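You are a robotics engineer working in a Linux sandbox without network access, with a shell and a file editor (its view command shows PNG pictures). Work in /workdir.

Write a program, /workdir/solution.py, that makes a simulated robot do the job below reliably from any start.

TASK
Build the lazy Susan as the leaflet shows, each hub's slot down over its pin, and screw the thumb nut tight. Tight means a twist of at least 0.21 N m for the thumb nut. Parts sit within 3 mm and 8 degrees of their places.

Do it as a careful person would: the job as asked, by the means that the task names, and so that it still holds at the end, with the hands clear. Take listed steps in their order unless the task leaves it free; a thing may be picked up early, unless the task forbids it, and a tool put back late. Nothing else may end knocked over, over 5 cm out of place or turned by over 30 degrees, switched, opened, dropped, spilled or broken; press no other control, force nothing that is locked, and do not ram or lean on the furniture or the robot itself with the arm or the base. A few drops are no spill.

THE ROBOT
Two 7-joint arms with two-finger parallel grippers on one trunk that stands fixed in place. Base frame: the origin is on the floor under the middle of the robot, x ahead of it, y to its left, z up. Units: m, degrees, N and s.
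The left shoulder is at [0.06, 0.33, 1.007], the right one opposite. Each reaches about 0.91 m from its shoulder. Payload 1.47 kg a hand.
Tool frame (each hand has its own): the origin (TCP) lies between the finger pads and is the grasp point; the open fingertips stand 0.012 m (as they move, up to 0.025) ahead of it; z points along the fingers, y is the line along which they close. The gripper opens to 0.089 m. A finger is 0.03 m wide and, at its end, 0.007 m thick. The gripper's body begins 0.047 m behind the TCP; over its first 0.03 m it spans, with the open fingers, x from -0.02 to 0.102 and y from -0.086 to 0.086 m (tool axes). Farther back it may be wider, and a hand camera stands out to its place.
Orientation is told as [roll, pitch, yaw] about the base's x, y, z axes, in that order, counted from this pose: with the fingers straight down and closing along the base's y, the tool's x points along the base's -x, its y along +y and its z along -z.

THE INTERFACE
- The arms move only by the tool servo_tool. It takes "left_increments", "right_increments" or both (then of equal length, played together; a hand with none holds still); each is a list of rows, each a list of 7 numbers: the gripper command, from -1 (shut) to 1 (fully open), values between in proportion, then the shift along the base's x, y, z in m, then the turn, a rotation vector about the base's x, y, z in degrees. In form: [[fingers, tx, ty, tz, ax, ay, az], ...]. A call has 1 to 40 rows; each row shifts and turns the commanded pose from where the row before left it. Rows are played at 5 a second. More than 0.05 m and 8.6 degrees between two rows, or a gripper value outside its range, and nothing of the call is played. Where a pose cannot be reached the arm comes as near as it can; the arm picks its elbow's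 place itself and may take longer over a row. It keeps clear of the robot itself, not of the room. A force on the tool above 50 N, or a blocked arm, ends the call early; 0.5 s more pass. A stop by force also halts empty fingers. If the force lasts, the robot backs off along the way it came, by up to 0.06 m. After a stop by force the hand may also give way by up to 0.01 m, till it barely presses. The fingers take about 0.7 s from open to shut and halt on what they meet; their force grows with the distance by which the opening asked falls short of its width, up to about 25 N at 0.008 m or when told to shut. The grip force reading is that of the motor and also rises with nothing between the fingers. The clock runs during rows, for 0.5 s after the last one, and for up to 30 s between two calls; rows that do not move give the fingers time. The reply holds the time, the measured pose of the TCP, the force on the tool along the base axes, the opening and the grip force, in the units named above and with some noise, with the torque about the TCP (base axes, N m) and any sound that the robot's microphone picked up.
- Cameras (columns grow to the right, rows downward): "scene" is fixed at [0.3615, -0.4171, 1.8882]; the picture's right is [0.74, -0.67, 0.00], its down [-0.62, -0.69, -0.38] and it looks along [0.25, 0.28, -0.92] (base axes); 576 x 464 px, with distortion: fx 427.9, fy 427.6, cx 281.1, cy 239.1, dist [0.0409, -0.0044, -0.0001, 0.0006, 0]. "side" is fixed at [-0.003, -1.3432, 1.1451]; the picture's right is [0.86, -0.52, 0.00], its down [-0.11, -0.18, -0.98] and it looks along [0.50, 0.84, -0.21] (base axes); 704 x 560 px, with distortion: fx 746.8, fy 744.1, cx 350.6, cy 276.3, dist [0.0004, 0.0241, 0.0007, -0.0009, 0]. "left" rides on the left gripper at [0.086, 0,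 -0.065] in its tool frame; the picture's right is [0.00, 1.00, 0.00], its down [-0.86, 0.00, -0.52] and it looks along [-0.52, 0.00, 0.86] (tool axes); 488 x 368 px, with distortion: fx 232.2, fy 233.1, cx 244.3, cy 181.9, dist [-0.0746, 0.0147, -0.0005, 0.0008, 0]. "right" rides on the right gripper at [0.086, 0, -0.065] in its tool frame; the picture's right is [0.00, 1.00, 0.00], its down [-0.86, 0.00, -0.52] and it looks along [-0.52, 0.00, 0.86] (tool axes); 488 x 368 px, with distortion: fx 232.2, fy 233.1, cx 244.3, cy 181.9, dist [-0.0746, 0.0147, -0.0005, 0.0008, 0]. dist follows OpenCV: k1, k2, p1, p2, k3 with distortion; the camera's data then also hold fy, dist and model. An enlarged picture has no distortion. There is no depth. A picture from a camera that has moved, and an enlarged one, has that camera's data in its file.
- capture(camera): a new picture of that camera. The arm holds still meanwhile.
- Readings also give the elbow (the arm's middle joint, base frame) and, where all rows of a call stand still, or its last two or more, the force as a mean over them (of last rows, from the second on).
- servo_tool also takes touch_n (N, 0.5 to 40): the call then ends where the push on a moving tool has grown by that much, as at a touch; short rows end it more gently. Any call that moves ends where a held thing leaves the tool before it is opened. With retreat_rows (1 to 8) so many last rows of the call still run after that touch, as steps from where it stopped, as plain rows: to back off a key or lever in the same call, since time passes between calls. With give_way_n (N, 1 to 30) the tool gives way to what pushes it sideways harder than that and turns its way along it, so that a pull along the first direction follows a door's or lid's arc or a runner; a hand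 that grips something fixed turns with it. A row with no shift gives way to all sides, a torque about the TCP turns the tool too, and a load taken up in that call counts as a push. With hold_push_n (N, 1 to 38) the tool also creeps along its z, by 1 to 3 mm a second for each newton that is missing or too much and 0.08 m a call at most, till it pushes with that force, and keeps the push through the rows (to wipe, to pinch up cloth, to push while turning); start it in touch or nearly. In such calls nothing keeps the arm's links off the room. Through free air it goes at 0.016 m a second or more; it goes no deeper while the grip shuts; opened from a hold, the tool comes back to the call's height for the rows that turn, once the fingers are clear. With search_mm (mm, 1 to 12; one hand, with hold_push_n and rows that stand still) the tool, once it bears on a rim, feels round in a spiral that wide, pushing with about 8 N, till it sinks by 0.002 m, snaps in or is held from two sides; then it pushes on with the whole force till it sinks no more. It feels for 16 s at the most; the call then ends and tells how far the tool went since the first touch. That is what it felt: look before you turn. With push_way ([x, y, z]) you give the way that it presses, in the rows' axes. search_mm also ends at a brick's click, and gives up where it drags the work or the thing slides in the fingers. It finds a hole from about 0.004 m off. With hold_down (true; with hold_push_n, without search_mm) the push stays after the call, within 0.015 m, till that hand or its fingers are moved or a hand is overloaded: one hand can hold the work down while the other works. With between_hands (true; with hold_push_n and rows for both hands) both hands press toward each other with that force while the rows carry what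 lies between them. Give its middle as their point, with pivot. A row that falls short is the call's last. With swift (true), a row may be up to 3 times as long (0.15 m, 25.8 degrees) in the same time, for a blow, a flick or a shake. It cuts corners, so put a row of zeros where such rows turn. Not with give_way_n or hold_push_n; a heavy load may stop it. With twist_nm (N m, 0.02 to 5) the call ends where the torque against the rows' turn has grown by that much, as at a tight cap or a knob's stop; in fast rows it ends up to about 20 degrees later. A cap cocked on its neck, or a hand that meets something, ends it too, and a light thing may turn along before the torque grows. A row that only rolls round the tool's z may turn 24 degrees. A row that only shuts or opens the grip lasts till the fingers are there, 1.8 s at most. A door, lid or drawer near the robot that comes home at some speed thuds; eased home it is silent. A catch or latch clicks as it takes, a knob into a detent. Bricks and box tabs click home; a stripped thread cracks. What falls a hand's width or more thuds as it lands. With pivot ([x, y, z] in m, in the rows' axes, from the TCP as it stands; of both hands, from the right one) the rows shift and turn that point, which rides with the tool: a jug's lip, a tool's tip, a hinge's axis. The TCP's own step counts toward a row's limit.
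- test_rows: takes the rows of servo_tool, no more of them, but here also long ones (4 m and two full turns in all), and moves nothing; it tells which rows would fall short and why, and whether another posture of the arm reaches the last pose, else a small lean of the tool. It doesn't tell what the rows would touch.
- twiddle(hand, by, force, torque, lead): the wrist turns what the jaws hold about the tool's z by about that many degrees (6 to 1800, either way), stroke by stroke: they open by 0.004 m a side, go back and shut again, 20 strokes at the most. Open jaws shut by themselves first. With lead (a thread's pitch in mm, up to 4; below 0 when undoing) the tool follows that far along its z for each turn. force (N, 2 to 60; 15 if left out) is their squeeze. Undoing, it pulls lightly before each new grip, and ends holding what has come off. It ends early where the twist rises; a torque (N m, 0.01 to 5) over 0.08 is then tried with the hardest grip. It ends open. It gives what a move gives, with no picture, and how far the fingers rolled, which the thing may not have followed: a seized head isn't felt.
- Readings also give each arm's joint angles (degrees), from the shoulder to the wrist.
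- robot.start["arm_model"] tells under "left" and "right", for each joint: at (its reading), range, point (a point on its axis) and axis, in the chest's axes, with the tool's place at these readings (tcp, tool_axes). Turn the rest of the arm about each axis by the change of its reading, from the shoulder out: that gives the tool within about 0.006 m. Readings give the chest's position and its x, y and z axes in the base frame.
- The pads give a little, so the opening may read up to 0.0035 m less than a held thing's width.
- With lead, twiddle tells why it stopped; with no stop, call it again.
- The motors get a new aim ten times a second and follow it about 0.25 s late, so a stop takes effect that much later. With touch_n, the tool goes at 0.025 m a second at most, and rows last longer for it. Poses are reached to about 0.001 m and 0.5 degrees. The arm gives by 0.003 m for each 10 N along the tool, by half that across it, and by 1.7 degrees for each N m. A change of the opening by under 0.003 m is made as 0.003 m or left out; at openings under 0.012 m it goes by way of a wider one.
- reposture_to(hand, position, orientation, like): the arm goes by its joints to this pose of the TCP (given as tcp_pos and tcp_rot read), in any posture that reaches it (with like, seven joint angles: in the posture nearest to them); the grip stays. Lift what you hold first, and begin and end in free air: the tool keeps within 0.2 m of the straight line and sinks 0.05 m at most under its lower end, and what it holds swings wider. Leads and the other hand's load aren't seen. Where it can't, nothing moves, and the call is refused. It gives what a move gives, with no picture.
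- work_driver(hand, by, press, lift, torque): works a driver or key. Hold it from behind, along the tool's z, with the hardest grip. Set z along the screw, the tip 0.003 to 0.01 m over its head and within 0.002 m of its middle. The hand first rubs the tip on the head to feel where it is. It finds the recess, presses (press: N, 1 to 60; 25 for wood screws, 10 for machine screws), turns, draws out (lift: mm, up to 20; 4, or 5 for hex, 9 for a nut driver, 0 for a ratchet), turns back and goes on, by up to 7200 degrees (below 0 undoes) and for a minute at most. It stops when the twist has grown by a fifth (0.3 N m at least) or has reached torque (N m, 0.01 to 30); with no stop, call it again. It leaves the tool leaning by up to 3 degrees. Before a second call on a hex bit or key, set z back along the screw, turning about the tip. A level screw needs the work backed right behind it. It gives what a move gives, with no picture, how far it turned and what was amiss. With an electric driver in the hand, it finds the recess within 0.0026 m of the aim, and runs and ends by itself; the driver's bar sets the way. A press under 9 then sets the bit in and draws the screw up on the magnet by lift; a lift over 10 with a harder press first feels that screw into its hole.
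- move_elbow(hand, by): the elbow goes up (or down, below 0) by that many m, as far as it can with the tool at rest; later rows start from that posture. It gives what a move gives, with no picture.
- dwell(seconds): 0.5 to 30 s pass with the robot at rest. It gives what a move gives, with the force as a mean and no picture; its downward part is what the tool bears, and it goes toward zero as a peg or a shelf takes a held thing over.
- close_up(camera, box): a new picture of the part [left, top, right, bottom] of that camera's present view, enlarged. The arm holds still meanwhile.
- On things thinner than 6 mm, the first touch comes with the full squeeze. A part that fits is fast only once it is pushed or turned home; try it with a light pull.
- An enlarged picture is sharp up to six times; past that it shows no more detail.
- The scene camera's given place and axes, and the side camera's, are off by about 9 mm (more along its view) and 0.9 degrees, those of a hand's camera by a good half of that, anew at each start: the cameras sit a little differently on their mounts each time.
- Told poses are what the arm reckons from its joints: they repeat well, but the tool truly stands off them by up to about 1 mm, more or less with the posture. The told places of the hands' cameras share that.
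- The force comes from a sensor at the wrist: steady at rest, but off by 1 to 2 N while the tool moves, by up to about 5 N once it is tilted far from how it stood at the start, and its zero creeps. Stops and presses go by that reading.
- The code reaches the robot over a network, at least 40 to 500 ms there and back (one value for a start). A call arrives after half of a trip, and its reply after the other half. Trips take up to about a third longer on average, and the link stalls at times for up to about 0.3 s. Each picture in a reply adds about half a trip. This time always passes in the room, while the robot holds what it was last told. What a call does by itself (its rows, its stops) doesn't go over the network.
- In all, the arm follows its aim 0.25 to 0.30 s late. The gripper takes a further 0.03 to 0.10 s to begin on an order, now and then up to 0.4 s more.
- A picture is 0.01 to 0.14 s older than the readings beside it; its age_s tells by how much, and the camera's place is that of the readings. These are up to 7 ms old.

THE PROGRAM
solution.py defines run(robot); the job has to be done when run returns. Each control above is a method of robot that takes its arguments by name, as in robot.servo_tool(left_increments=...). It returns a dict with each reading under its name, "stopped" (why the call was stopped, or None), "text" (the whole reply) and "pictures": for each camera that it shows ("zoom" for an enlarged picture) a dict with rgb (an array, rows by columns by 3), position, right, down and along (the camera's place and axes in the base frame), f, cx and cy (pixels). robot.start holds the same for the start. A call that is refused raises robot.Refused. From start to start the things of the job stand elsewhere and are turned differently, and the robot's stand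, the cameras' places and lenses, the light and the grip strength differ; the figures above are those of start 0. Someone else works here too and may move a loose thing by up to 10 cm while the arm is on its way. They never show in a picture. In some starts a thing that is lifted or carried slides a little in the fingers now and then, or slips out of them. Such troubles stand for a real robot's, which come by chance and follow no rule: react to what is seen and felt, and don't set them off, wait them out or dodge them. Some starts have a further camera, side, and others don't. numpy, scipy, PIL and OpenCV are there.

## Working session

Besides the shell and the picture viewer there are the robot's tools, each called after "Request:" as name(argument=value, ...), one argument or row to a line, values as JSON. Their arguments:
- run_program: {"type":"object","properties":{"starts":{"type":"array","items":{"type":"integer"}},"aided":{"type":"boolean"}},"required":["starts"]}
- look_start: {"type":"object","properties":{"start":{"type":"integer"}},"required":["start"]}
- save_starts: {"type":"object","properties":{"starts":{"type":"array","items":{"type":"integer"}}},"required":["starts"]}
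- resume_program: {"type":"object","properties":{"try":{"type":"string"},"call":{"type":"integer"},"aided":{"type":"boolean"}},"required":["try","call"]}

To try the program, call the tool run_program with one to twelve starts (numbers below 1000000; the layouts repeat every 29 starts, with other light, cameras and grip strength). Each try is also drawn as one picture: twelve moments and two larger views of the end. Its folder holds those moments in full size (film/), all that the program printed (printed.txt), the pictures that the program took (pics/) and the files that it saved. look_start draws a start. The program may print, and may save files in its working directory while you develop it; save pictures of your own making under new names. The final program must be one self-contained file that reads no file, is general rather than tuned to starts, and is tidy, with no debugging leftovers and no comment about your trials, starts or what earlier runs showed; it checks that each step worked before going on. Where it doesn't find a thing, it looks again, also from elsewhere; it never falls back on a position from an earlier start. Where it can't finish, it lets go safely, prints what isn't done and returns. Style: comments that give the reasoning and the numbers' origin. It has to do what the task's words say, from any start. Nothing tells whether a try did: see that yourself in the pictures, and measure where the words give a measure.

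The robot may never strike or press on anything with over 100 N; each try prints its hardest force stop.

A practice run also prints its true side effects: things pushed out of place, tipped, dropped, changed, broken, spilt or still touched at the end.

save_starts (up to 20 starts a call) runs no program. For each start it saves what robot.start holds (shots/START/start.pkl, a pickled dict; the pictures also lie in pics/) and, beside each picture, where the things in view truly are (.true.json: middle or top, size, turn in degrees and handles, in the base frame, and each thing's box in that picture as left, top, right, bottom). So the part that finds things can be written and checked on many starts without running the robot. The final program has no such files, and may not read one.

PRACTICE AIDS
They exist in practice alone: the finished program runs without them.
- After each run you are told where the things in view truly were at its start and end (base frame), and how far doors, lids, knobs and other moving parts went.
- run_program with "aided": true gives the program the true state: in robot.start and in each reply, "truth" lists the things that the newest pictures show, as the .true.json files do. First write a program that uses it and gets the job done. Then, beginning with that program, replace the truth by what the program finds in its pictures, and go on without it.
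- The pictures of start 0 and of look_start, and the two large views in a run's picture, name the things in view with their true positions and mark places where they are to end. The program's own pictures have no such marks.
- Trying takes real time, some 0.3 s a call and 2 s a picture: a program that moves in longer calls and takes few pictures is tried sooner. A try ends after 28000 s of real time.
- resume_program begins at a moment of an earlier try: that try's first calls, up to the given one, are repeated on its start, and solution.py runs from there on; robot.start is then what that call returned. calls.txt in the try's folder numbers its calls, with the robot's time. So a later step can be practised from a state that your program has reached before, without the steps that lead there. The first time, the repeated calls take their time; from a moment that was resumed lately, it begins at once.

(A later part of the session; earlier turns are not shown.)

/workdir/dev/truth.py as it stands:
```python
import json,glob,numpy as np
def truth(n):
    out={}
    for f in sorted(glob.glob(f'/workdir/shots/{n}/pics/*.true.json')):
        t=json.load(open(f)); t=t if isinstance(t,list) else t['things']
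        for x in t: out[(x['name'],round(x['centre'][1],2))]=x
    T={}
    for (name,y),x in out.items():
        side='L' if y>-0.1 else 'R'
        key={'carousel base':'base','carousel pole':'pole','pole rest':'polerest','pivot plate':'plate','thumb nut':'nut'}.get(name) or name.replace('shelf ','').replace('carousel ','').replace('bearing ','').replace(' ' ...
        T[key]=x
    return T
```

```bash
cd /workdir && cat src/20_view.py src/30_locate.py
```

```text
# ---------------------------------------------------------------- pictures

def edge_field(image, sigma):
    """Each pixel's edge direction as (cos, sin) of the doubled angle, so that light on dark counts like
    dark on light. Its length nears 1 from a step of some 10 grey levels on, whatever the exposure."""
    smooth = cv2.GaussianBlur(image, (0, 0), sigma)
    gx, gy = (cv2.Sobel(smooth, cv2.CV_32F, dx, 1 - dx, scale=sigma / 8) for dx in (1, 0))
    xx, yy, xy = (gx * gx).mean(2), (gy * gy).mean(2), (gx * gy).mean(2)
    return np.array([xx - yy, 2 * xy]) / (xx + yy + 2.5 ** 2)


Edges = namedtuple("Edges", "pixels across weight visible")


class View:
    """One picture of a hand's camera, with the tool's pose and the fingers' opening at that moment.

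    mount is what the camera's given data are off by: shift and turn in tool axes, and focal scale.
    """

    def __init__(self, picture, opening, mount):
        self.image = picture["rgb"].astype(np.float32)
        self.smooth = cv2.GaussianBlur(self.image, (0, 0), 0.8)
        self.size = np.array(self.image.shape[1::-1])
        self.given_focal = np.array([picture["f"], picture.get("fy", picture["f"])])
        self.centre = np.array([picture["cx"], picture["cy"]]) - 0.5   # given from the first pixel's corner
        self.lens = np.array(picture.get("dist", np.zeros(5)), float)
        u, _, v = np.linalg.svd(np.array([picture["right"], picture["down"], picture["along"]], float))
        self.tool_axes = (u @ v).T @ CAMERA_AXES
        self.tcp = np.array(picture["position"]) - self.tool_axes @ CAMERA_AT
        self.opening = opening
        self.fields = {}
        self.set_mount(mount)
        self.clear = np.pad(np.ones(self.size[::-1] - 6, np.uint8), 3)
        self.hide_finger(self, 1)
        self.hide_finger(self, -1)

    def set_mount(self, mount):
        self.eye = self.tcp + self.tool_axes @ (CAMERA_AT + mount[:3])
        self.axes = CAMERA_AXES @ rotation(mount[3:6]).T @ self.tool_axes.T
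        self.focal = self.given_focal * (1 + mount[6])

    def project(self, points):
        q = (np.asarray(points) - self.eye) @ self.axes.T
        depth = np.maximum(q[..., 2], 1e-3)
        x, y = q[..., 0] / depth, q[..., 1] / depth
        k1, k2, p1, p2, k3 = self.lens
        r2 = x * x + y * y
        k = 1 + r2 * (k1 + r2 * (k2 + r2 * k3))
        bent = [x * k + 2 * p1 * x * y + p2 * (r2 + 2 * x * x), y * k + p1 * (r2 + 2 * y * y) + 2 * p2 * x * y]
        return np.stack(bent, -1) * self.focal + self.centre

    def pixels(self, length, point):
        """How many pixels a length spans at that point."""
        return length * self.focal[0] / max((point - self.eye) @ self.axes[2], 0.01)

    def hide(self, corners):
        """Mark where a convex body is in the picture, so that its edges are not taken for a part's."""
        pixels = np.clip(self.project(corners), -5000, 5000)
        cv2.fillConvexPoly(self.clear, cv2.convexHull(pixels.round().astype(np.int32)), 0)

    def hide_finger(self, owner, side):
        """owner is a view of the hand to which the finger belongs."""
        tip, w = fingertip(owner.opening), owner.opening / 2
        for half, section in FINGER_BLOCKS:
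            corners = np.array([[x, side * (w + y), tip + z] for x in (half, -half) for y, z in section])
            self.hide(corners @ owner.tool_axes.T + owner.tcp)

    def lookup(self, array, pixels):
        index = np.clip(pixels.round(), 0, self.size - 1).astype(int)
        return array[..., index[..., 1], index[..., 0]]

    def colours(self, pixels):
        flat = np.clip(pixels, -9, 9999).astype(np.float32).reshape(len(pixels), -1, 2)
        found = cv2.remap(self.smooth, flat[..., 0], flat[..., 1], cv2.INTER_LINEAR, borderMode=cv2.BORDER_REPLICATE)
        return found.reshape(*pixels.shape[:-1], 3)

    def table_colour(self):
        """Most things are greyer than the brown table, and the tan board is brighter."""
        points = np.stack(np.meshgrid(*np.linspace(AREA[0], AREA[1], 120).T, [TABLE]), -1).reshape(-1, 3)
        rays, pixels = points - self.eye, self.project(points)
        seen = (rays @ self.axes[2] > 0.5 * np.linalg.norm(rays, axis=1)) & (self.lookup(self.clear, pixels) > 0)
        colours = self.colours(pixels[seen]) + 1 if seen.sum() > 20 else self.smooth.reshape(-1, 3) + 1
        redness = colours[:, 0] / colours[:, 2]
        brown = colours[redness >= 0.8 * np.percentile(redness, 80)]
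        return np.median(brown[brown.sum(1) <= np.percentile(brown.sum(1), 60)], 0)

    def trace(self, outline):
        """An outline's pixels, and the unit vectors along it in the picture."""
        pixels = self.project(outline[0])
        along = self.project(outline[0] + 1e-4 * outline[1]) - pixels
        return pixels, along / (np.linalg.norm(along, axis=1)[:, None] + 1e-12)

    def search(self, outline, reach, step):
        """Slide an outline over the picture, by up to reach in steps of step (both in m at its
        distance): the best shift in pixels, and its score, which is near 1 where edges run along
        all that is seen of it and near 0 on mere texture."""
        stride = max(1, round(self.pixels(step, outline[0].mean(0))))
        if stride not in self.fields:
            self.fields[stride] = edge_field(self.image, max(0.8, 0.7 * stride))
        steps = max(1, round(self.pixels(reach, outline[0].mean(0)) / stride))
        shifts = np.mgrid[-steps:steps + 1, -steps:steps + 1].reshape(2, -1).T
        pixels, along = self.trace(outline)
        wanted = np.array([along[:, 1] ** 2 - along[:, 0] ** 2, -2 * along[:, 0] * along[:, 1]])
        moved = pixels + stride * shifts[:, None]
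        clear = self.lookup(self.clear, moved)
        scores = ((self.lookup(self.fields[stride], moved) * wanted[:, None]).sum(0) * clear).sum(1)
        # Of two like matches the nearer one wins.
        scores *= (1 - 0.1 * (shifts ** 2).sum(1) / steps ** 2) / np.maximum(clear.sum(1), 0.6 * len(pixels))
        return stride * shifts[scores.argmax()], scores.max()

    def edges(self, outline, reach, shift=0):
        """For each point of an outline, the nearest clear edge within reach pixels across it."""
        pixels, along = self.trace(outline)
        pixels = pixels + shift
        across = np.c_[along[:, 1], -along[:, 0]]
        offsets = np.arange(-reach - 1.5, reach + 1.51, 0.5)
        patch = (pixels[:, None, None] + offsets[:, None, None] * across[:, None, None]
                 + np.arange(-2, 3)[:, None] * along[:, None, None])
        profile = self.colours(patch).mean(2)
        slope = np.linalg.norm(profile[:, 2:] - profile[:, :-2], axis=2)
        before, here, after, offsets = slope[:, :-2], slope[:, 1:-1], slope[:, 2:], offsets[2:-2]
        merit = ((here >= after) & (here > before)) * np.minimum(here, 25)
        merit = merit * np.exp(-0.5 * (offsets / (0.8 * reach + 0.5)) ** 2)
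        best = (np.arange(len(pixels)), merit.argmax(1))
        a, b, c = before[best], here[best], after[best]
        found = pixels + across * (offsets[best[1]] + 0.25 * (a - c) / np.minimum(a - 2 * b + c, -1e-6))[:, None]
        visible = self.lookup(self.clear, pixels) * self.lookup(self.clear, found)
        return Edges(found, across, visible * (merit[best] > 1.5) * np.minimum(b / 8, 1), visible)


def locate(views, model, starts, spread, reach, step=0.0007, drift=0.0):
    """Adjust a model's numbers till its outlines, model(numbers, view), lie on the edges in all views.

    Of the starts the one is taken whose outlines are best found within reach (m); spread tells how far
    each number may be from it, and drift how far the later views' places may be off against the first's.
    Returns the numbers and, for each outline, the least share of it that has an edge in a view.
    """
    tried = [[view.search(outline, reach, step) for view in views for outline in model(np.array(start, float), view)]
             for start in starts]
    best = int(np.argmax([sum(score for _, score in found) for found in tried]))
    start, n = np.array(starts[best], float), len(spread)
    shifts, change = [shift for shift, _ in tried[best]], np.zeros(n + 3 * (len(views) - 1))

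    def outlines(change):
        offsets = np.r_[0, 0, 0, drift * change[n:]].reshape(-1, 3)
        return ((view, placed(outline, offset)) for view, offset in zip(views, offsets)
                for outline in model(start + change[:n] * spread, view))

    def misfits(change):
        return np.concatenate([((view.project(outline[0]) - e.pixels) * e.across).sum(1)
                               for (view, outline), e in zip(outlines(change), edges)])

    for band in (5, 5, 3, 2, 2):
        edges = [view.edges(outline, band, shift) for (view, outline), shift in zip(outlines(change), shifts)]
        weight = np.concatenate([e.weight for e in edges]) ** 2
        misfit = misfits(change)
        slopes = np.array([(misfits(change + 0.01 * one) - misfit) / 0.01 for one in np.eye(len(change))]).T
        before = change
        # Least squares in which far edges count less and less: some belong to reflections or other
        # things. Neighbouring points err alike, so the start is given the weight of four of them.
        for noise in (20, 5, 2, 1, 1) if np.any(shifts) else [band / 4] * 4:
            trusted = slopes.T * weight / (noise ** 2 + (misfit + slopes @ (change - before)) ** 2)
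            prior = 4 / max(noise, 1) ** 2 * np.eye(len(change))
            change = np.linalg.solve(trusted @ slopes + prior, trusted @ (slopes @ before - misfit))
        shifts = np.zeros((len(shifts), 2))
    fits = np.split((np.abs(misfits(change)) < 1.5) & (weight > 0.06), np.cumsum([len(e.weight) for e in edges])[:-1])
    shares = [fit.sum() / max(e.visible.sum(), 0.5 * len(fit)) for fit, e in zip(fits, edges)]
    return start + change[:n] * spread, np.reshape(shares, (len(views), -1)).min(0)


# ---------------------------------------------------------------- locating things

def finger_outline(view):
    """The edges of both fingers that stand against the background; their tips are bevelled by 1.6 mm."""
    tip, w = fingertip(view.opening) - 0.0016, view.opening / 2 + 0.0001
    parts = []
    for s in (1, -1):
        inner, outer = s * w, s * (w + 0.0068)
        parts += [segment([-0.0142, inner, tip - 0.034], [-0.0142, inner, tip - 0.005], 20),
                  segment([-0.011, inner, tip], [0.010, inner, tip], 14),
                  segment([0.0164, outer, tip - 0.016], [0.0164, outer, tip - 0.005], 10),
                  segment([0.0164, inner + s * 0.003, tip - 0.0013], [0.0164, outer - s * 0.001, tip - 0.0013], 6)]
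    return placed(join(*parts), view.tcp, view.tool_axes)


def base_outline(socket, yaw):
    board = rectangle(BASE_HALF, BASE_HALF, BASE_TOP - SOCKET_TOP, 12)
    return placed(join(board, rectangle(*SLOT_HALF, 0, 8), arc(SOCKET_R, 0, 32)), socket, yawed(yaw))


def calibrate_on_fingers(views):
    """The camera's mount, from the fingers in its pictures. That ties its place to the tool, but
    tells little about its turn. The given place may be 12 mm off."""
    def model(mount, view):
        view.set_mount(mount)
        return [finger_outline(view)]

    for view in views:
        view.clear[3:-3, 3:-3] = 1
    starts = [np.r_[depth * CAMERA_AXES[2], np.zeros(4)] for depth in np.arange(-0.012, 0.013, 0.003)]
    mount, (share,) = locate(views, model, starts, [0.005] * 3 + [0.002] * 3 + [0.0005], 0.015)
    return mount, share


def calibrate_on_base(views, socket, yaw):
    """The camera's mount and the socket's place and yaw, from pictures of it from several sides."""
    def model(x, view):
        view.set_mount(x[:7])
        return [finger_outline(view), base_outline(x[7:10], np.degrees(x[10]))]

    mount, _ = calibrate_on_fingers(views)
    starts = [np.r_[mount, socket, np.radians(yaw + more)] for more in (-4, -2, 0, 2, 4)]
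    x, shares = locate(views, model, starts, [0.005] * 3 + [0.015] * 3 + [0.002, 0.01, 0.01, 0.0006, 0.05], 0.015, 0.0015)
    return x[:7], x[7:10], np.degrees(x[10]), shares.min()


def tilted(x, y):
    return rotation([x, y, 0])


def round_outline(kind, foot, axes, eye):
    """The top's edge, the bore's, and as much of the bore's lower edge and of the foot as shows."""
    part = ROUND[kind]
    eye = axes.T @ (eye - foot)
    near, aside = np.arctan2(eye[1], eye[0]), np.hypot(eye[0], eye[1])
    parts = [arc(part.radius, part.height - 0.0003, 48), arc(part.bore, part.height - part.bevel, 32)]
    # Seen askew, the bore's upper edge is shifted against the lower one.
    shift = part.height * aside / (eye[2] - part.height)
    far = arc(part.bore, part.bevel, 16, near + np.pi, 0.7 * np.arccos(min(shift / (2 * part.bore), 1)))
    return placed(join(*parts, far), foot, axes)


def locate_lying(view, kind, foot):
    """A round part that stands level at a known height."""
    def model(x, v):
        return [round_outline(kind, at_height(x, foot[2]), np.eye(3), v.eye)[:, :80]]

    x, (share,) = locate([view], model, [foot[:2]], [0.01, 0.01], 0.012)
    return at_height(x, foot[2]), share


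def locate_held(view, kind, foot, axes):
    """A round part between the pads. They fix it along the tool's y, but it may have slid or tipped
    in their plane."""
    def pose(x):
        return foot + view.tool_axes @ x[:3], rotation(view.tool_axes @ x[3:]) @ axes

    starts = [[0, 0, 0, 0, np.radians(tip), 0] for tip in (0, -6, 6, -12, 12)]
    x, (share,) = locate([view], lambda x, v: [round_outline(kind, *pose(x), v.eye)], starts,
                         [0.002, 0.0005, 0.002, 0.003, 0.03, 0.003], 0.008)
    return *pose(x), share


def locate_notch(view, foot):
    """Which way the slot under a standing hub runs: where its wall is darkest just over the table."""
    eye = view.eye - foot
    turns = azimuth(eye) + np.arange(-76, 76.1, 0.5)
    wall = np.array([[foot + ROUND["hub"].radius * heading(a) + z * UP for z in (0.002, 0.003, 0.004, 0.009, 0.011)] for a in turns])
    grey = view.colours(view.project(wall)).mean(2)
    darker = np.clip(1 - grey[:, :3].mean(1) / grey[:, 3:].mean(1), 0, 0.5)
    width = round(np.degrees(NOTCH_WIDTH / ROUND["hub"].radius) / 0.5)
    window = np.r_[-np.ones(8) / 16, np.ones(width) / width, -np.ones(8) / 16]
    score = np.convolve(darker, window, "valid")
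    return wrap(turns[score.argmax() + len(window) // 2], 180), score.max()


def pin_axes(yaw, rise):
    """Axes with z along a pin, from its tail to its tip (radians)."""
    return rotation(yaw * UP) @ rotation([0, np.pi / 2 - rise, 0])


def pin_outline(middle, axes, eye, back=-PIN_HALF, front=PIN_HALF):
    """The pin between back and front, with those of its bevelled ends that lie in this stretch.
    Points are denser near an end, since only they tell how far along its length the pin lies."""
    eye = axes.T @ (eye - middle)
    near = np.arctan2(eye[1], eye[0])
    parts = [flanks(eye, PIN_R, back + 0.0015, front - 0.0015, 14)]
    for end in (back, front):
        if abs(end) == PIN_HALF:
            faces_eye = (eye[2] - end) * end > 0
            parts += [flanks(eye, PIN_R, 0.76 * end, 0.95 * end, 7), arc(PIN_R - 0.0009, end, 12, near + np.pi * faces_eye, 1.2)]
    return placed(join(*parts), middle, axes)


def locate_lying_pin(view, middle, yaw):
    def model(x, v):
        return [pin_outline(at_height(x, middle[2]), pin_axes(x[2], 0), v.eye)]

    starts = [[*middle[:2], np.radians(yaw + more)] for more in np.arange(-12, 13, 2)]
    x, (share,) = locate([view], model, starts, [0.01, 0.01, 0.05], 0.012, 0.0005)
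    return at_height(x, middle[2]), np.degrees(x[2]), share


def hole_outline(height, eye):
    """The mouth of a cross hole on the eye's side, in the pole's frame."""
    a = np.linspace(0, 2 * np.pi, 28, endpoint=False)
    y, z = HOLE_R * np.cos(a), HOLE_R * np.sin(a)
    x = np.sign(eye[0]) * np.sqrt(POLE_R ** 2 - y * y)
    directions = np.c_[y * z / x, -z, y]
    return np.array([np.c_[x, y, z + height], directions / np.linalg.norm(directions, axis=1)[:, None]])


def pole_at_hole(centre, yaw, eye):
    axes = rotation(yaw * UP)
    eye = axes.T @ (eye - centre)
    return placed(join(hole_outline(0, eye), flanks(eye, POLE_R, -0.012, 0.02, 14)), centre, axes)


def locate_pin_at_hole(own, other, hole, yaw, middle, axes):
    """A held pin and the hole before it, seen by the holding hand and by the other one.
    Returns the hole's middle and yaw, the pin's middle and axes, and the lesser share."""
    def pin(x):
        return middle + own.tool_axes @ x[4:7], rotation(own.tool_axes @ x[7:]) @ axes

    def model(x, v):
        return [pole_at_hole(x[:3], x[3], v.eye), pin_outline(*pin(x), v.eye, back=-0.008)]

    other.hide_finger(own, np.sign((other.eye - own.tcp) @ own.tool_axes[:, 1]))
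    starts = [np.r_[hole, np.radians(yaw), 0, 0, 0, 0, np.radians(tip), 0] for tip in (0, -5, 5, -10, 10, -16, 16)]
    x, shares = locate([own, other], model, starts, [0.003, 0.003, 0.001, 0.03, 0.004, 0.0004, 0.004, 0.004, 0.06, 0.004],
                       0.006, 0.0003, drift=0.0015)
    return x[:3], np.degrees(x[3]), *pin(x), shares.min()


def locate_pin_in_hole(views, hole, yaw, depths):
    """A pin that sticks in its hole by about one of the depths. It hangs askew as far as its play lets it.
    Returns the hole's middle, the pin's middle and axes, and the lesser share."""
    def pin(x):
        mouth = x[:3] - POLE_R * heading(yaw) + (PIN_R - HOLE_R) * UP
        axes = pin_axes(x[4], x[5])
        return mouth + (x[3] - PIN_HALF) * axes[:, 2], axes

    def model(x, v):
        eye = yawed(-yaw) @ (v.eye - x[:3])
        pole = join(flanks(eye, POLE_R, 0.004, 0.02, 8), hole_outline(0, eye)[:, 3:12])
        return [join(placed(pole, x[:3], yawed(yaw)), pin_outline(*pin(x), v.eye, front=PIN_HALF - x[3]))]

    starts = [[*hole, depth, np.radians(yaw + skew), 0.001 / depth * (depth < PIN_HALF)] for depth in depths for skew in (0, -3, 3, -6, 6)]
    x, (share,) = locate(views, model, starts, [0.001, 0.001, 0.0005, 0.004, 0.05, 0.04], 0.003, 0.0003, drift=0.0015)
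    return x[:3], *pin(x), share


def tang_outline(eye):
    """The tang's edges that show, and the shoulder's, in the pole's frame."""
    (b, a), (sx, sy) = TANG_HALF, np.sign(eye[:2])
    corners = [(sx, 1), (sx, -1)] + [(-sx, sy)] * int(abs(eye[1]) > 0.35 * abs(eye[0]))
    parts = [segment([i * b, j * a, 0.002 - TANG_LENGTH], [i * b, j * a, -0.004], 12) for i, j in corners]
    parts.append(segment([sx * b, -0.85 * a, -TANG_LENGTH], [sx * b, 0.85 * a, -TANG_LENGTH], 14))
    return join(*parts, arc(POLE_R, 0, 14, np.arctan2(eye[1], eye[0]), 1.3))


def lying_axes(yaw):
    """The pole's axes as it is laid out, with its stud towards yaw (radians) and its tang on edge."""
    return rotation(yaw * UP) @ np.array([[0, 0, 1], [-1, 0, 0], [0, -1, 0]])


def lying_pole_outlines(shoulder, axes, eye):
    """The shaft, the tang's end and the stud's end."""
    eye = axes.T @ (eye - shoulder)
    near, top = np.arctan2(eye[1], eye[0]), POLE_LENGTH
    stud = join(flanks(eye, STUD_R, top + 0.003, top + STUD_LENGTH - 0.002, 10), flanks(eye, POLE_R, top - 0.02, top - 0.002, 6),
                arc(STUD_R - 0.0005, top + STUD_LENGTH, 6, near, 1.0), arc(POLE_R - 0.0008, top, 12, near, 1.3))
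    tang = join(tang_outline(eye), flanks(eye, POLE_R, 0.002, 0.02, 6))
    return [placed(outline, shoulder, axes) for outline in (flanks(eye, POLE_R, 0.02, top - 0.02, 30), tang, stud)]


def locate_lying_pole(view, middle, yaw):
    """Returns the shoulder's place, the azimuth of the stud's end, and the mean share of the two ends.
    Tang and stud look much alike from above, so both ways round are fitted in full."""
    def pose(x):
        axes = lying_axes(x[2])
        return at_height(x, middle[2]) - POLE_LENGTH / 2 * axes[:, 2], axes

    fits = []
    for end in (0, 180):
        starts = [[*(middle + along * heading(yaw))[:2], np.radians(yaw + end + more)]
                  for more in (-3, 0, 3) for along in (-0.024, -0.008, 0.008, 0.024)]
        fits.append(locate([view], lambda x, v: lying_pole_outlines(*pose(x), v.eye), starts, [0.01, 0.01, 0.03], 0.012, 0.001))
    x, shares = max(fits, key=lambda fit: fit[1][1:].sum())
    return pose(x)[0], np.degrees(x[2]), shares[1:].mean()


def locate_tang(views, shoulder, axes, socket, yaw):
    """The held pole's lower end and the socket under it, from two sides.
    Returns the shoulder's place and the pole's axes, the socket's place and yaw, and the lesser share."""
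    def model(x, v):
        turned = rotation(x[3:6]) @ axes
        eye = turned.T @ (v.eye - x[:3])
        pole = join(tang_outline(eye), hole_outline(HOLE_HEIGHTS[0], eye), flanks(eye, POLE_R, 0.002, 0.04, 14))
        return [placed(pole, x[:3], turned), placed(join(rectangle(*SLOT_HALF, 0, 8), arc(SOCKET_R, 0, 32)), x[6:9], rotation(x[9] * UP))]

    starts = [np.r_[shoulder, 0, 0, np.radians(turn), socket, np.radians(yaw)] for turn in (0, -5, 5, -10, 10)]
    x, shares = locate(views, model, starts, [0.005] * 3 + [0.02, 0.02, 0.1] + [0.003, 0.003, 0.001, 0.01], 0.015, 0.0004, drift=0.0007)
    return x[:3], rotation(x[3:6]) @ axes, x[6:9], np.degrees(x[9]), shares.min()


def stud_outline(eye, bare=True):
    """The stud and (unless the plate covers it) the pole's top; the origin is in the top face."""
    near = np.arctan2(eye[1], eye[0])
    parts = [arc(STUD_R - 0.001, STUD_LENGTH, 20), arc(STUD_R, STUD_LENGTH - 0.0015, 8, near, 1.2)]
    if bare:
        return join(*parts, arc(POLE_R - 0.0016, 0, 24, near, 2.3), arc(POLE_R, -0.0015, 24, near, 2.3))
    return join(*parts, arc(ROUND["plate"].radius, ROUND["plate"].height - 0.0003, 40))


def locate_pole_top(view, top, bare, reach):
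    def model(x, v):
        return [placed(stud_outline(v.eye - x, bare), x)]

    x, (share,) = locate([view], model, [top], [0.01, 0.01, 0.0004], reach, 0.0005)
    return x, share
```

```bash
cd /workdir && cat src/35_spot.py src/40_hand.py
```

```text
# ---------------------------------------------------------------- spotting loose things

# The part of the table that the arms reach; the leaflet stands behind it.
AREA = np.array([[0.515, -0.72], [1.01, 0.56]])

# A top face's (brightness, blueness), as logarithms of its ratio to the brown table's: that cancels
# exposure and colour cast.
WHITE, BLUE, GREY, BLACK = (0.8, 0.38), (0.23, 0.93), (0.08, 0.39), (-0.5, 0.39)
COLOUR = {"hub": WHITE, "ring": BLUE, "collar": GREY, "plate": WHITE, "nut": BLACK}

# place is the middle of the underside for round parts, of the axis for pins and the pole, and of
# the socket's top for the base. yaw is the way that a pin or the pole lies, or the base's x.
Sighting = namedtuple("Sighting", "kind place yaw score")


class Overhead:
    """A picture redrawn as a map with square cells, true to scale at the height z."""

    def __init__(self, view, z, cell):
        self.cell = cell
        # Farther than 0.42 m from the camera a pixel spans over 2 mm, too much for the small parts.
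        reach = 0.42 if cell < 0.002 else 0.7
        low, high = np.maximum(AREA[0], view.eye[:2] - reach), np.minimum(AREA[1], view.eye[:2] + reach)
        self.cells = np.stack(np.meshgrid(*[np.arange(a, b, cell) for a, b in zip(low, high)], [z], indexing="ij"), -1)[:, :, 0]
        rays = self.cells - view.eye
        distance = np.linalg.norm(rays, axis=2)
        pixels = view.project(self.cells)
        # Far off its axis the lens formula folds back into the picture.
        valid = (rays @ view.axes[2] > 0.5 * distance) & (distance < reach)
        self.seen = (view.lookup(view.clear, pixels) * valid).astype(np.float32)
        self.colours = view.colours(pixels)
        r, g, b = np.moveaxis(np.log((self.colours + 2) / (view.table_colour() + 2)), -1, 0).astype(np.float32)
        self.brightness, self.blueness, self.greenness = (r + g + b) / 3, b - r, g - (r + b) / 2

    def stencil(self, reach, yaw=0.0):
        """Offsets along and across yaw of the cells round a middle one, and their distances."""
        steps = np.arange(-int(reach / self.cell), int(reach / self.cell) + 1) * self.cell
        x, y = np.tensordot(yawed(-yaw)[:2, :2], np.meshgrid(steps, steps, indexing="ij"), 1)
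        return x, y, np.hypot(x, y) + 1e-9

    def total(self, image, weights):
        return cv2.filter2D(image * self.seen, -1, weights.astype(np.float32), borderType=cv2.BORDER_CONSTANT)

    def mean(self, image, shape):
        """The mean of what is seen of a shape, laid round each cell; it fades where under 60% is seen."""
        return self.total(image, shape) / np.maximum(self.total(1, shape), 0.6 * shape.sum())

    def roundness(self, *radii):
        """For each radius, how much of a circle round each cell runs along edges."""
        field = edge_field(self.colours, 1.0)
        x, y, r = self.stencil(max(radii) + 3 * self.cell)
        for radius in radii:
            ring = np.exp(-0.5 * ((r - radius) / (0.55 * self.cell)) ** 2)
            along = self.total(field[0], ring * (y * y - x * x) / r ** 2) + self.total(field[1], ring * 2 * x * y / r ** 2)
            yield along / np.maximum(self.total(1, ring), 0.75 * ring.sum())

    def best_yaw(self, shade, yaws, reach, shapes):
        """By how much shade is higher in the first of shapes(x, y) than in each of the others,
        at the yaw that suits each cell best."""
        scores = []
        for yaw in yaws:
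            body, *borders = shapes(*self.stencil(reach, yaw)[:2])
            scores.append(np.min([self.total(shade, body / body.sum() - b / b.sum()) for b in borders], 0))
        return np.max(scores, 0), np.asarray(yaws)[np.argmax(scores, 0)]

    def peaks(self, kind, score, least, apart, drop=0.0, yaws=None):
        score, found = score.copy(), []
        while score.max() > least and len(found) < 4:
            at = np.unravel_index(score.argmax(), score.shape)
            found.append(Sighting(kind, self.cells[at] - drop * UP, 0.0 if yaws is None else yaws[at], score[at]))
            score[np.linalg.norm(self.cells - self.cells[at], axis=2) < apart] = -1
        return found


def spot_small_round(view, kind, floor):
    """An edge round the top, one round the bore, and the right colour between them."""
    part = ROUND[kind]
    chart = Overhead(view, floor + part.height, 0.00125)
    outer, inner = chart.roundness(part.radius, part.bore)
    r = chart.stencil(part.radius)[2]
    face = (r > part.bore + 0.0015) & (r < part.radius - 0.0015)
    off = np.hypot((chart.mean(chart.brightness, face) - COLOUR[kind][0]) / 0.4,
                   (chart.mean(chart.blueness, face) - COLOUR[kind][1]) / 0.3)
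    return chart.peaks(kind, (0.7 * outer + 0.3 * inner) * np.exp(-0.25 * off ** 4), 0.68, 0.03, part.height)


def spot_shelf(view, floor):
    """An edge along the rim, and white within it."""
    chart = Overhead(view, floor + TRAY_HEIGHT, 0.003)
    rim, = chart.roundness(TRAY_R)
    white = chart.mean(np.clip(chart.blueness / 0.25, 0, 1), chart.stencil(0.1)[2] < 0.1)
    return chart.peaks("shelf", rim * white, 0.55, 0.2, TRAY_HEIGHT)


def bar(half_length, half_width):
    """A bar, the strips on its two sides, and its continuation, so that a long edge does not pass."""
    def shapes(x, y):
        beside = [(np.abs(x) < half_length) & (np.abs(y - s * 2.8 * half_width) < 0.7 * half_width) for s in (1, -1)]
        beyond = (np.abs(np.abs(x) - 1.4 * half_length) < 0.15 * half_length) & (np.abs(y) < 1.5 * half_width)
        return [(np.abs(x) < half_length) & (np.abs(y) < half_width), *beside, beyond]
    return shapes


def spot_pin(view, z):
    """Brass is greener and less blue than both the table and the wooden rest."""
    chart = Overhead(view, z, 0.00125)
    brass = np.clip((2 * chart.greenness - chart.blueness) / 0.7, 0, 1)
    score, yaws = chart.best_yaw(brass, np.arange(-90, 90, 10), 0.04, bar(PIN_HALF, 0.0025))
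    return chart.peaks("pin", score, 0.42, 0.04, yaws=yaws)


def spot_pole(view, z):
    """The polished pole mirrors the grey ceiling along its top."""
    chart = Overhead(view, z, 0.003)
    score, yaws = chart.best_yaw(np.clip(chart.blueness / 0.3, 0, 1), np.arange(0, 180, 3), 0.18, bar(POLE_LENGTH / 2, 0.007))
    return chart.peaks("pole", score * (chart.cells[..., 0] < 0.9), 0.5, 0.2, yaws=yaws)


def spot_base(view):
    """A square tan board with a white socket in its middle."""
    def within_and_without(x, y):
        return [np.abs(np.maximum(np.abs(x), np.abs(y)) - BASE_HALF - s) < 0.006 for s in (-0.006, 0.006)]

    chart = Overhead(view, BASE_TOP, 0.003)
    tan = ((chart.brightness > 0.15) & (chart.blueness < 0.1)).astype(np.float32)
    score, yaws = chart.best_yaw(tan, np.arange(-45, 45, 3), 0.175, within_and_without)
    socket = chart.mean(chart.brightness, chart.stencil(0.03)[2] < 0.03) > 0.4
    return chart.peaks("base", score * socket, 0.45, 0.2, BASE_TOP - SOCKET_TOP, yaws)


def spot(view, kind, floor=TABLE):
    if kind == "base":
        return spot_base(view)
    if kind == "pole":
        return spot_pole(view, POLE_ON_REST)
    if kind == "pin":
        return spot_pin(view, floor + PIN_ON_REST - TABLE)
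    return spot_shelf(view, floor) if kind == "shelf" else spot_small_round(view, kind, floor)



# ---------------------------------------------------------------- arms and hands

class Unfinished(Exception):
    """The job cannot go on; the text tells why."""


class Mishap(Exception):
    """A step went wrong in a way that a new attempt may mend."""


class Arm:
    """An arm's kinematics, to tell which poses it reaches and in which posture."""

    def __init__(self, start, side):
        model, chest = start["arm_model"][side], np.array(start["chest position"])
        self.readings, self.limits = np.array(model["at"]), np.array(model["range"])
        self.points, self.directions = np.array(model["point"]) + chest, np.array(model["axis"])
        self.tcp, self.axes = np.array(model["tcp"]) + chest, np.array(model["tool_axes"]).T
        self.shoulder = self.points[0]

    def solve(self, tcp, axes, seed):
        """Joint angles near seed that reach a pose (damped Newton steps), or None."""
        joints = np.array(seed, float)
        for _ in range(60):
            turn, shift, points, directions = np.eye(3), np.zeros(3), [], []
            for point, direction, change in zip(self.points, self.directions, joints - self.readings):
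                points.append(turn @ point + shift)
                directions.append(turn @ direction)
                own = about(direction, change)
                turn, shift = turn @ own, shift + turn @ (point - own @ point)
            here = turn @ self.tcp + shift
            error = np.r_[tcp - here, 0.3 * np.radians(turn_of(axes @ (turn @ self.axes).T))]
            if np.linalg.norm(error) < 3e-4:
                return joints
            slopes = np.r_[np.cross(directions, here - points).T, 0.3 * np.transpose(directions)]
            step = np.degrees(slopes.T @ np.linalg.solve(slopes @ slopes.T + 1e-4 * np.eye(6), error))
            joints = np.clip(joints + step * min(1, 20 / np.abs(step).max()), *(self.limits + [2, -2]).T)
        return None


def line(start, end, point=ORIGIN, step=0.04, turn=8.0):
    """Poses (tcp, axes), one a row, that lead a point of the tool straight from one pose to another."""
    (a, a_axes), (b, b_axes) = start, end
    whole = turn_of(b_axes @ a_axes.T)
    a, b = a + a_axes @ point, b + b_axes @ point
    n = int(max(np.linalg.norm(b - a) / step, np.linalg.norm(whole) / turn)) + 1
    turned = [rotation(np.radians(whole) * (i + 1) / n) @ a_axes for i in range(n)]
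    return [(a + (b - a) * (i + 1) / n - axes @ point, axes) for i, axes in enumerate(turned)]


# What a hand holds: its place and axes in the tool frame, and the opening that it was taken with.
Load = namedtuple("Load", "kind place axes width")

# The robot's [roll, pitch, yaw] count from these tool axes.
FINGERS_DOWN = np.diag([-1.0, 1.0, -1.0])

# Elbow up and the wrist bent forward: from here the arm reaches both the table and the pole's top.
ELBOW_UP = (0, 25, 0, 140, 0, -50, 0)


class Hand:
    """One hand. Each move is reckoned from the pose last read, so a stop leaves no error behind."""

    def __init__(self, robot, side):
        self.robot, self.side, self.sign = robot, side, 1 if side == "left" else -1
        self.arm = Arm(robot.start, side)
        self.mount = np.zeros(7)
        self.order = FULL_OPENING
        self.load = None
        self.read(robot.start)

    def read(self, reply):
        self.tcp, self.force, self.moment, self.joints = (
            np.array(reply[f"{self.side}_{name}"]) for name in ("tcp_pos", "ft_force", "moment", "joint angles"))
        self.axes = Rotation.from_euler("xyz", reply[f"{self.side}_tcp_rot"], degrees=True).as_matrix() @ FINGERS_DOWN
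        self.opening, self.stopped = reply[f"{self.side}_opening"], reply.get("stopped")
        if self.load and self.opening < 0.5 * self.load.width:
            kind, self.load = self.load.kind, None
            raise Mishap(f"the {kind} slipped out of the fingers")

    @property
    def pose(self):
        return self.tcp, self.axes

    def at(self, point):
        """Where a point of the tool frame is."""
        return self.tcp + self.axes @ point

    def facing(self, place):
        """The azimuth from the shoulder to a place: the way of pointing that suits the arm best."""
        return azimuth(place - self.arm.shoulder)

    def play(self, poses, settle=2, **options):
        """Pass through poses, then stand for some rows: the arm runs 0.3 s late and pictures need it at rest."""
        fingers = min(2 * self.order / FULL_OPENING - 1, 1)
        rows = [[fingers, *(b - a), *turn_of(b_axes @ a_axes.T)] for (a, a_axes), (b, b_axes) in zip([self.pose] + poses, poses)]
        rows += [[fingers, 0, 0, 0, 0, 0, 0]] * settle
        for first in range(0, len(rows), 40):
            self.read(self.robot.servo_tool(**{self.side + "_increments": np.array(rows[first:first + 40]).tolist()}, **options))
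            if self.stopped:
                break

    def is_at(self, tcp, axes):
        return np.linalg.norm(self.tcp - tcp) < 0.004 and np.linalg.norm(turn_of(axes @ self.axes.T)) < 2

    def go(self, place, axes=None, point=ORIGIN, step=0.04):
        """Bring a point of the tool straight to a place, through free air."""
        axes = self.axes if axes is None else axes
        goal = place - axes @ point, axes
        for _ in range(3):
            self.play(line(self.pose, goal, point, step))
            if self.stopped:
                raise Mishap(f"the {self.side} arm was stopped: {self.stopped}")
            if self.is_at(*goal):
                return
            self.lift_elbow()
        raise Mishap(f"the {self.side} arm does not reach {np.round(goal[0], 2)}")

    def shift(self, by, step=0.04):
        self.go(self.tcp + by, step=step)

    def aim(self, place, axes=None, point=ORIGIN):
        """Like go, but as exactly as the motors' 1 mm steps allow."""
        axes = self.axes if axes is None else axes
        for _ in range(3):
            self.go(place, axes, point, 0.01)
            if np.abs(self.at(point) - place).max() < 0.0006:
                break

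    def feel(self, place, force, point=ORIGIN, step=0.003):
        """Bring a point towards a place till the tool is pushed back by force; tell how far it fell short."""
        way = unit(place - self.at(point))
        self.play(line(self.pose, (place - self.axes @ point, self.axes), step=step), touch_n=force)
        return (place - self.at(point)) @ way

    def lift_elbow(self):
        self.read(self.robot.move_elbow(hand=self.side, by=0.3))

    def reposture(self, tcp, axes, seed):
        joints = self.arm.solve(tcp, axes, seed)
        if joints is None:
            raise Mishap(f"the {self.side} arm does not reach {np.round(tcp, 2)}")
        angles = Rotation.from_matrix(axes @ FINGERS_DOWN).as_euler("xyz", degrees=True)
        self.read(self.robot.reposture_to(hand=self.side, position=tcp.tolist(), orientation=angles.tolist(), like=joints.tolist()))

    def set_fingers(self, opening):
        self.order = opening
        self.play([], 3)

    def grasp(self, kind, place, axes, width):
        """Shut on a thing with this place, axes and width. The pads centre it, and give by up to 3.5 mm."""
        self.set_fingers(0)
        if not width - 0.0036 < self.opening < width + 0.002:
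            self.set_fingers(width + 0.016)
            raise Mishap(f"the fingers did not shut on the {kind}")
        self.load = Load(kind, self.axes.T @ (place - self.tcp) * [1, 0, 1], self.axes.T @ axes, self.opening)

    def release(self, room=0.016):
        width, self.load = self.load.width, None
        self.set_fingers(width + room)

    def held(self):
        """Place and axes of what the hand holds."""
        return self.at(self.load.place), self.axes @ self.load.axes

    def saw_held(self, place, axes):
        self.load = self.load._replace(place=self.axes.T @ (place - self.tcp), axes=self.axes.T @ axes)

    def look(self, place=None, half=None):
        """The camera's whole picture, or an enlarged one that shows half (m) above and below a place."""
        if place is None:
            return View(self.robot.capture(camera=self.side)["pictures"][self.side], self.opening, self.mount)
        camera = self.robot.start["pictures"][self.side]
        size = np.array(camera["rgb"].shape[1::-1])
        q = CAMERA_AXES @ (self.axes.T @ (place - self.tcp) - CAMERA_AT - self.mount[:3])
        reach = size * min(half * camera["f"] / q[2] / size[1], 0.45)
        middle = np.clip(camera["f"] * q[:2] / q[2] + [camera["cx"], camera["cy"]], reach, size - reach)
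        reply = self.robot.close_up(camera=self.side, box=np.r_[middle - reach, middle + reach].tolist())
        return View(reply["pictures"]["zoom"], self.opening, self.mount)
```

```bash
cd /workdir && cat src/45_bench.py; cat dev/wrap.py; cat dev/extra.py; cat dev/t.py; cat dev/lg.sh
```

```text
# ---------------------------------------------------------------- what lies where, and ways round it

# A box with half sizes (x, y) about its centre, turned by yaw and padded by radius, between two heights.
Block = namedtuple("Block", "centre yaw half radius low high")

TABLE_TOP = Block(ORIGIN, 0, (2, 2), 0, 0, TABLE)
LEAFLET = Block(np.array([1.15, 0.25, 0]), 0, (0.2, 0.3), 0, 0, 1.02)


def drum(centre, radius, low, high):
    return Block(centre, 0, (0, 0), radius, low, high)


def block_of(thing):
    """The room that a loose thing takes up, with the rest that a pin or the pole lies on."""
    if thing.kind == "pin":
        return Block(thing.place, thing.yaw, (PIN_HALF, 0.015), 0, TABLE, thing.place[2] + 0.004)
    if thing.kind == "pole":
        return Block(thing.place, thing.yaw, (0.125, 0), 0.016, TABLE, thing.place[2] + POLE_R)
    radius = TRAY_R if thing.kind == "shelf" else ROUND[thing.kind].radius
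    return drum(thing.place, radius, TABLE, thing.place[2] + ROUND[thing.kind].height)


def corners_of(block):
    """Points round a block's top and bottom."""
    rim = arc(1, 0, 24)[0]
    rim = (block.radius * rim + np.sign(rim) * [*block.half, 0]) @ yawed(block.yaw).T
    return np.vstack([rim + at_height(block.centre, z) for z in (block.low, block.high)])


def hand_shape(opening, load=None):
    """Points of the gripper and of a large load, in the tool frame and some 25 mm apart at most."""
    tip, w = fingertip(opening), opening / 2
    back = [(0, 0), (0.0074, 0), (0.0074, -0.01), (0.0125, -0.0185), (0.016, -0.038), (0.03, -0.052), (0.045, -0.066)]
    points = [[[x, side * (w + y), tip + z] for x in (-PAD_HALF, 0, PAD_HALF) for side in (1, -1) for y, z in back]]
    for box in BODY_BOXES:
        steps = [np.linspace(low, high, int((high - low) / 0.03) + 2) for low, high in box]
        points.append(np.stack(np.meshgrid(*steps), -1).reshape(-1, 3))
    if load and load.kind == "shelf":
        tray = join(arc(TRAY_R, TRAY_HEIGHT, 36), *[arc(r, 0, round(280 * r)) for r in np.linspace(0.025, TRAY_R, 5)])
        points.append(placed(tray, load.place, load.axes)[0])
    elif load and load.kind == "pole":
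        points.append(placed(segment(-TANG_LENGTH * UP, (POLE_LENGTH + STUD_LENGTH) * UP, 20), load.place, load.axes)[0])
    return np.vstack(points)


def clearance(shape, poses, blocks):
    """For each pose, how far a shape stays from the nearest block."""
    points = np.array([tcp + shape @ axes.T for tcp, axes in poses])
    gaps = []
    for block in blocks:
        out = np.abs((points - block.centre) @ yawed(block.yaw))[..., :2] - block.half
        aside = np.linalg.norm(np.maximum(out, 0), axis=2) + np.minimum(out.max(2), 0) - block.radius
        gaps.append(np.maximum(aside, np.maximum(block.low - points[..., 2], points[..., 2] - block.high)).min(1))
    return np.min(gaps, 0)


class Bench:
    """The map of the table. Things may be moved unseen, so it only tells where to look first."""

    def __init__(self):
        self.things = []                # loose parts
        self.rests, self.stack = [], []  # blocks: empty rests, and what has been built
        self.socket, self.yaw = None, 0.0
        self.top = None                 # the middle of the pole's top face

    def base_blocks(self):
        if self.socket is None:
            return []
        board = Block(self.socket, self.yaw, (BASE_HALF, BASE_HALF), 0.003, TABLE, BASE_TOP)
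        return [board, drum(self.socket, SOCKET_R, TABLE, SOCKET_TOP), *[b._replace(centre=self.socket) for b in self.stack]]

    def blocks(self, without=None):
        return [LEAFLET, *self.base_blocks(), *self.rests, *[block_of(t) for t in self.things if t is not without]]

    def enter(self, found):
        """Add sightings, each in place of the worse and older ones at its place."""
        kept = []
        for thing in sorted(found, key=lambda t: -t.score) + self.things:
            apart = 0.15 if thing.kind in ("shelf", "pole") else 0
            if all(np.linalg.norm((thing.place - t.place)[:2]) > max(0.03, apart * (t.kind == thing.kind)) for t in kept):
                kept.append(thing)
        self.things = kept

    def update(self, view, kinds):
        """Enter the things of these kinds that a picture shows, and return them. The base and the
        shelves are masked first, since their edges and bosses resemble the smaller parts."""
        if "base" in kinds:
            for base in spot(view, "base")[:1]:
                self.socket, self.yaw = base.place, base.yaw
        for block in self.base_blocks():
            view.hide(corners_of(block))
        found = spot(view, "shelf") if "shelf" in kinds else []
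        self.enter(found)
        for shelf in self.all("shelf"):
            view.hide(corners_of(block_of(shelf)))
        small = [t for kind in kinds if kind not in ("base", "shelf") for t in spot(view, kind)]
        self.enter(small)
        return [t for t in self.things if any(t is s for s in found + small)]

    def all(self, kind):
        return [t for t in self.things if t.kind == kind]

    def forget(self, thing):
        self.things = [t for t in self.things if t is not thing]

    def route(self, hand, goal):
        """Poses that lead a hand to a goal pose 2 cm clear of everything: straight, or by up to two corners."""
        shape, blocks = hand_shape(max(hand.opening, hand.order), hand.load), self.blocks() + [TABLE_TOP]
        ends = [hand.pose, goal]

        def room(poses):
            # Near the shoulder and high up, the upper arm stands upright and the elbow may swing anywhere.
            out = np.array([tcp for tcp, _ in poses]) - hand.arm.shoulder
            return np.minimum(clearance(shape, poses, blocks), np.hypot(out[:, 0], out[:, 1]) - 0.8 * out[:, 2] - 0.555)

        def slack(a, b):
            poses = line(a, b, step=0.015)
            # Near either end no more room is asked for than there is.
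            asked = [min(0.02, *[there - 0.002 + 0.2 * np.linalg.norm(tcp - end[0]) for end, there in zip(ends, at_ends)])
                     for tcp, _ in poses]
            return (room(poses) - asked).min()

        def corners(tcp, axes):
            places = [tcp - back * heading(azimuth(axes[:, 2])) + up * UP for back in (0, 0.06, 0.12) for up in (0, 0.03, 0.07)]
            if self.socket is not None:
                places += [at_height(self.socket + r * heading(hand.sign * a), z) for r in (0.2, 0.3) for a in (100, 135, 170)
                           for z in (0.88, max(hand.tcp[2], goal[0][2]) + 0.015)]
            return [(place, axes) for place in places]

        def length(pair):
            places = np.array([hand.tcp, pair[0][1][0], pair[1][1][0], goal[0]])
            legs = np.linalg.norm(np.diff(places, axis=0), axis=1)
            return legs.sum() + 0.03 * (legs > 0.001).sum()

        at_ends = room(ends)
        firsts = [(slack(hand.pose, corner), corner) for corner in corners(*hand.pose)]
        lasts = [(slack(corner, goal), corner) for corner in corners(*goal)]
        best, way = -0.008, None
        for (first, a), (last, b) in sorted(product(firsts, lasts), key=length):
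            if min(first, last) > best and (worst := min(first, last, slack(a, b))) > best:
                best, way = worst, [a, b, goal]
                if best >= 0:
                    break
        if way is None:
            raise Mishap(f"no free way for the {hand.side} hand")
        return way


# ================= development wrapper (not part of the final program)
import builtins, pickle, traceback, time as _time, warnings
warnings.simplefilter('ignore')
np.set_printoptions(precision=4, suppress=True, linewidth=220)
_LOG = open('log.txt', 'w'); _REC = open('rec.pkl', 'wb'); _S = dict(n=0, t=0, T={})
def _log(*a): builtins.print(*a, file=_LOG, flush=True)
def print(*a): builtins.print(f"[{_S['n']} t{_S['t']:.0f}]", *a); _log('!!', *a)
def _rec(x): pickle.dump(x, _REC); _REC.flush()
def _short(x):
    if isinstance(x, View): return f'V{x.n}'
    if isinstance(x, np.ndarray): return 'R' + str(turn_of(x).round(1)) if x.shape == (3, 3) else str(x)
    if isinstance(x, (float, np.floating)): return f'{x:.3f}'
    if isinstance(x, (list, tuple)): return '(' + ' '.join(_short(y) for y in x) + ')'
    return str(x)
def _pack(x):
    if isinstance(x, View): return dict(view=x.n, opening=x.opening, mount=x.mount0)
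    return [_pack(y) for y in x] if isinstance(x, list) else x
_vinit = View.__init__
def _vi(self, picture, opening, mount):
    _vinit(self, picture, opening, mount); self.n = picture.get('n'); self.mount0 = mount
View.__init__ = _vi
def _wrap(name):
    f = globals()[name]
    def g(*a, **k):
        packed = [_pack(x) for x in a]; r = f(*a, **k)
        _rec(dict(fit=name, args=packed, kw=k, out=r, T=dict(_S['T']), n=_S['n']))
        _log('  ~', name, _short(a[0]), a[1] if isinstance(a[1], str) else '', '->', _short(r)); return r
    globals()[name] = g
for _n in [n for n in list(globals()) if n.startswith(('locate_', 'calibrate_on_base'))]: _wrap(_n)
_upd = Bench.update
def _u(self, view, *a, **k):
    r = _upd(self, view, *a, **k); _log('  ~ map', view.n, ' '.join(f'{t.kind}({t.place[0]:.3f},{t.place[1]:.3f};{t.score:.2f})' for t in r)); return r
Bench.update = _u
class _Robot:
    def __init__(s, r): s.r = r; s.start = r.start; s.Refused = r.Refused; s.note(r.start)
    def note(s, r):
        for t in r.get('truth', []):
            for k in [k for k, o in _S['T'].items() if o['name'] == t['name'] and (t['name'] in ('carousel base', 'carousel pole', 'pole rest', 'pivot plate', 'thumb nut') or np.linalg.norm(np.subtract(o['centre'], t['centre'])) < 0.004)]: del _S['T'][k]
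            _S['T'][(t['name'], _S['n'], tuple(t['centre']))] = t
    def __getattr__(s, name):
        def call(**k):
            try: r = getattr(s.r, name)(**k)
            except s.Refused as e: _log('REFUSED', name, e); raise
            _S['n'] += 1; _S['t'] = r.get('time', _S['t']); s.note(r)
            for cam, p in r.get('pictures', {}).items():
                p['n'] = _S['n']; q = dict(p); q['rgb'] = cv2.imencode('.png', p['rgb'])[1]; q['cam'] = k.get('camera'); q['truth'] = r.get('truth'); _rec(dict(pic=q))
                if r.get('truth') and cam == 'zoom':
                    c = np.array(p['position']); d = np.array(p['along'])
                    near = sorted(r['truth'], key=lambda t: np.linalg.norm(np.cross(t['centre'] - c, d)))[:2]
                    _log(_S['n'], 'zoom', k['camera'][0], ' '.join(f"{t['name'].split()[-1]}{t['centre']}y{t['yaw']:.0f}t{t['tilt']}" for t in near))
            h = k.get('hand') or ('left' if 'left_increments' in k else 'right')
            if h + '_tcp_pos' in r and name not in ('capture', 'close_up'):
                R = Rotation.from_euler('xyz', r[h + '_tcp_rot'], degrees=True).as_matrix() @ FINGERS_DOWN
                ex = [l[:110] for l in r['text'].split('\n') if l and not l.startswith(('left_', 'right_', 'time', 'chest')) and 'stops so far' not in l and 'joints allow' not in l]
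                _log(_S['n'], f"t{r['time']:.0f}", name[:4], h[0], len(k.get(h + '_increments', [])), np.array(r[h + '_tcp_pos']), f'az{azimuth(R[:, 2]):.0f}', 'F', r[h + '_ft_force'], 'M', r[h + '_moment'][2], 'o', r[h + '_opening'],
                     np.round(r[h + '_joint angles']).astype(int), 'touch' if 'touch_n' in k else '', ex or '')
            return r
        return call
_att = Job.attempt
def _a(self, name, step):
    if STOP and STOP in name: raise Unfinished('dev stop')
    _log('==', name); _att(self, name, step)
Job.attempt = _a
_run = run
def run(robot):
    try: _run(_Robot(robot))
    except Exception: builtins.print(traceback.format_exc()[-900:]); _log(traceback.format_exc())
    builtins.print(f"calls {_S['n']} time {_S['t']:.0f} cpu {_time.process_time():.0f}")
_llp = locate_lying_pole
def locate_lying_pole(view, middle, yaw):
    sh, y, share = _llp(view, middle, yaw)
    t = [t for t in _S['T'].values() if t['name'] == 'carousel pole'][0]
    y = t['yaw'] - 90
    return np.array(t['centre']) - (POLE_LENGTH + STUD_LENGTH - TANG_LENGTH) / 2 * heading(y), y, 1.0
import glob,pickle,sys,time
for f in sorted(glob.glob('/workdir/src/*.py')): exec(compile(open(f).read(),f,'exec'))
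np.set_printoptions(precision=4,suppress=True,linewidth=200)
sys.path.insert(0,'/workdir/dev')
from truth import truth
STARTS=(0,3,5,9,12,16,21,26)
def load(run): return pickle.load(open(f'/workdir/runs/{run}/log.pkl','rb'))
def view(p,m=None): return View(p,p['state'][p['cam']+'_opening'] if 'state' in p else p['opening'],np.zeros(7) if m is None else m)
def draw(v,*outs,S=2,gamma=1,mask=False):
    im=(255*(v.image/255)**gamma).astype(np.uint8)
    if mask: im=im.copy(); im[v.clear==0,2]//=2; im[v.clear==0,2]+=100
    im=cv2.resize(im,None,fx=S,fy=S,interpolation=cv2.INTER_CUBIC)
    for o,col in zip(outs,[(0,255,0),(255,0,0),(0,0,255),(255,0,255)]*5):
        for u in v.project(o[0] if o.ndim==3 else o):
            if np.all(np.abs(u)<5000): cv2.circle(im,(int((u[0]+.5)*S*16-8),int((u[1]+.5)*S*16-8)),24,col,-1,cv2.LINE_AA,4)
    return im
def sheet(ims,cols,w=None,path='/workdir/pics/a.png',h=None):
    w=w or ims[0].shape[1]; h=h or int(w*ims[0].shape[0]/ims[0].shape[1])
    ims=[cv2.resize(i,(w,h),interpolation=cv2.INTER_AREA) for i in ims]
    while len(ims)%cols: ims.append(ims[0]*0)
    cv2.imwrite(path,np.vstack([np.hstack(ims[r:r+cols]) for r in range(0,len(ims),cols)])[:,:,::-1])

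class Rec:
    def __init__(s,run):
        s.pics={}; s.fits=[]
        with open(f'/workdir/runs/{run}/rec.pkl','rb') as f:
            while True:
                try: x=pickle.load(f)
                except Exception: break
                if 'pic' in x: s.pics[x['pic']['n']]=x['pic']
                else: s.fits.append(x)
    def pic(s,n):
        p=dict(s.pics[n]); p['rgb']=cv2.imdecode(p['rgb'],1); return p
    def un(s,x):
        if isinstance(x,dict) and 'view' in x:
            v=View(s.pic(x['view']),x['opening'],x['mount']); v.n=x['view']; return v
        return [s.un(y) for y in x] if isinstance(x,list) else x
    def args(s,f): return [s.un(a) for a in f['args']]
    def of(s,name): return [f for f in s.fits if f['fit']==name]
def label(im,t):
    im=np.ascontiguousarray(im); cv2.putText(im,str(t),(4,int(im.shape[1]/28)),0,im.shape[1]/800,(255,255,0),max(1,im.shape[1]//480)); return im
#!/bin/bash
# lg.sh run from-regex to-regex
sed -n "/$2/,/$3/p" /workdir/runs/$1/log.txt | sed -E 's/serv //; s/\["?(left|right) joints allow[^]]*\]"?\]?//; s/  +/ /g; s/\[ /[/g; s/, /,/g' | cut -c1-${4:-170}
```

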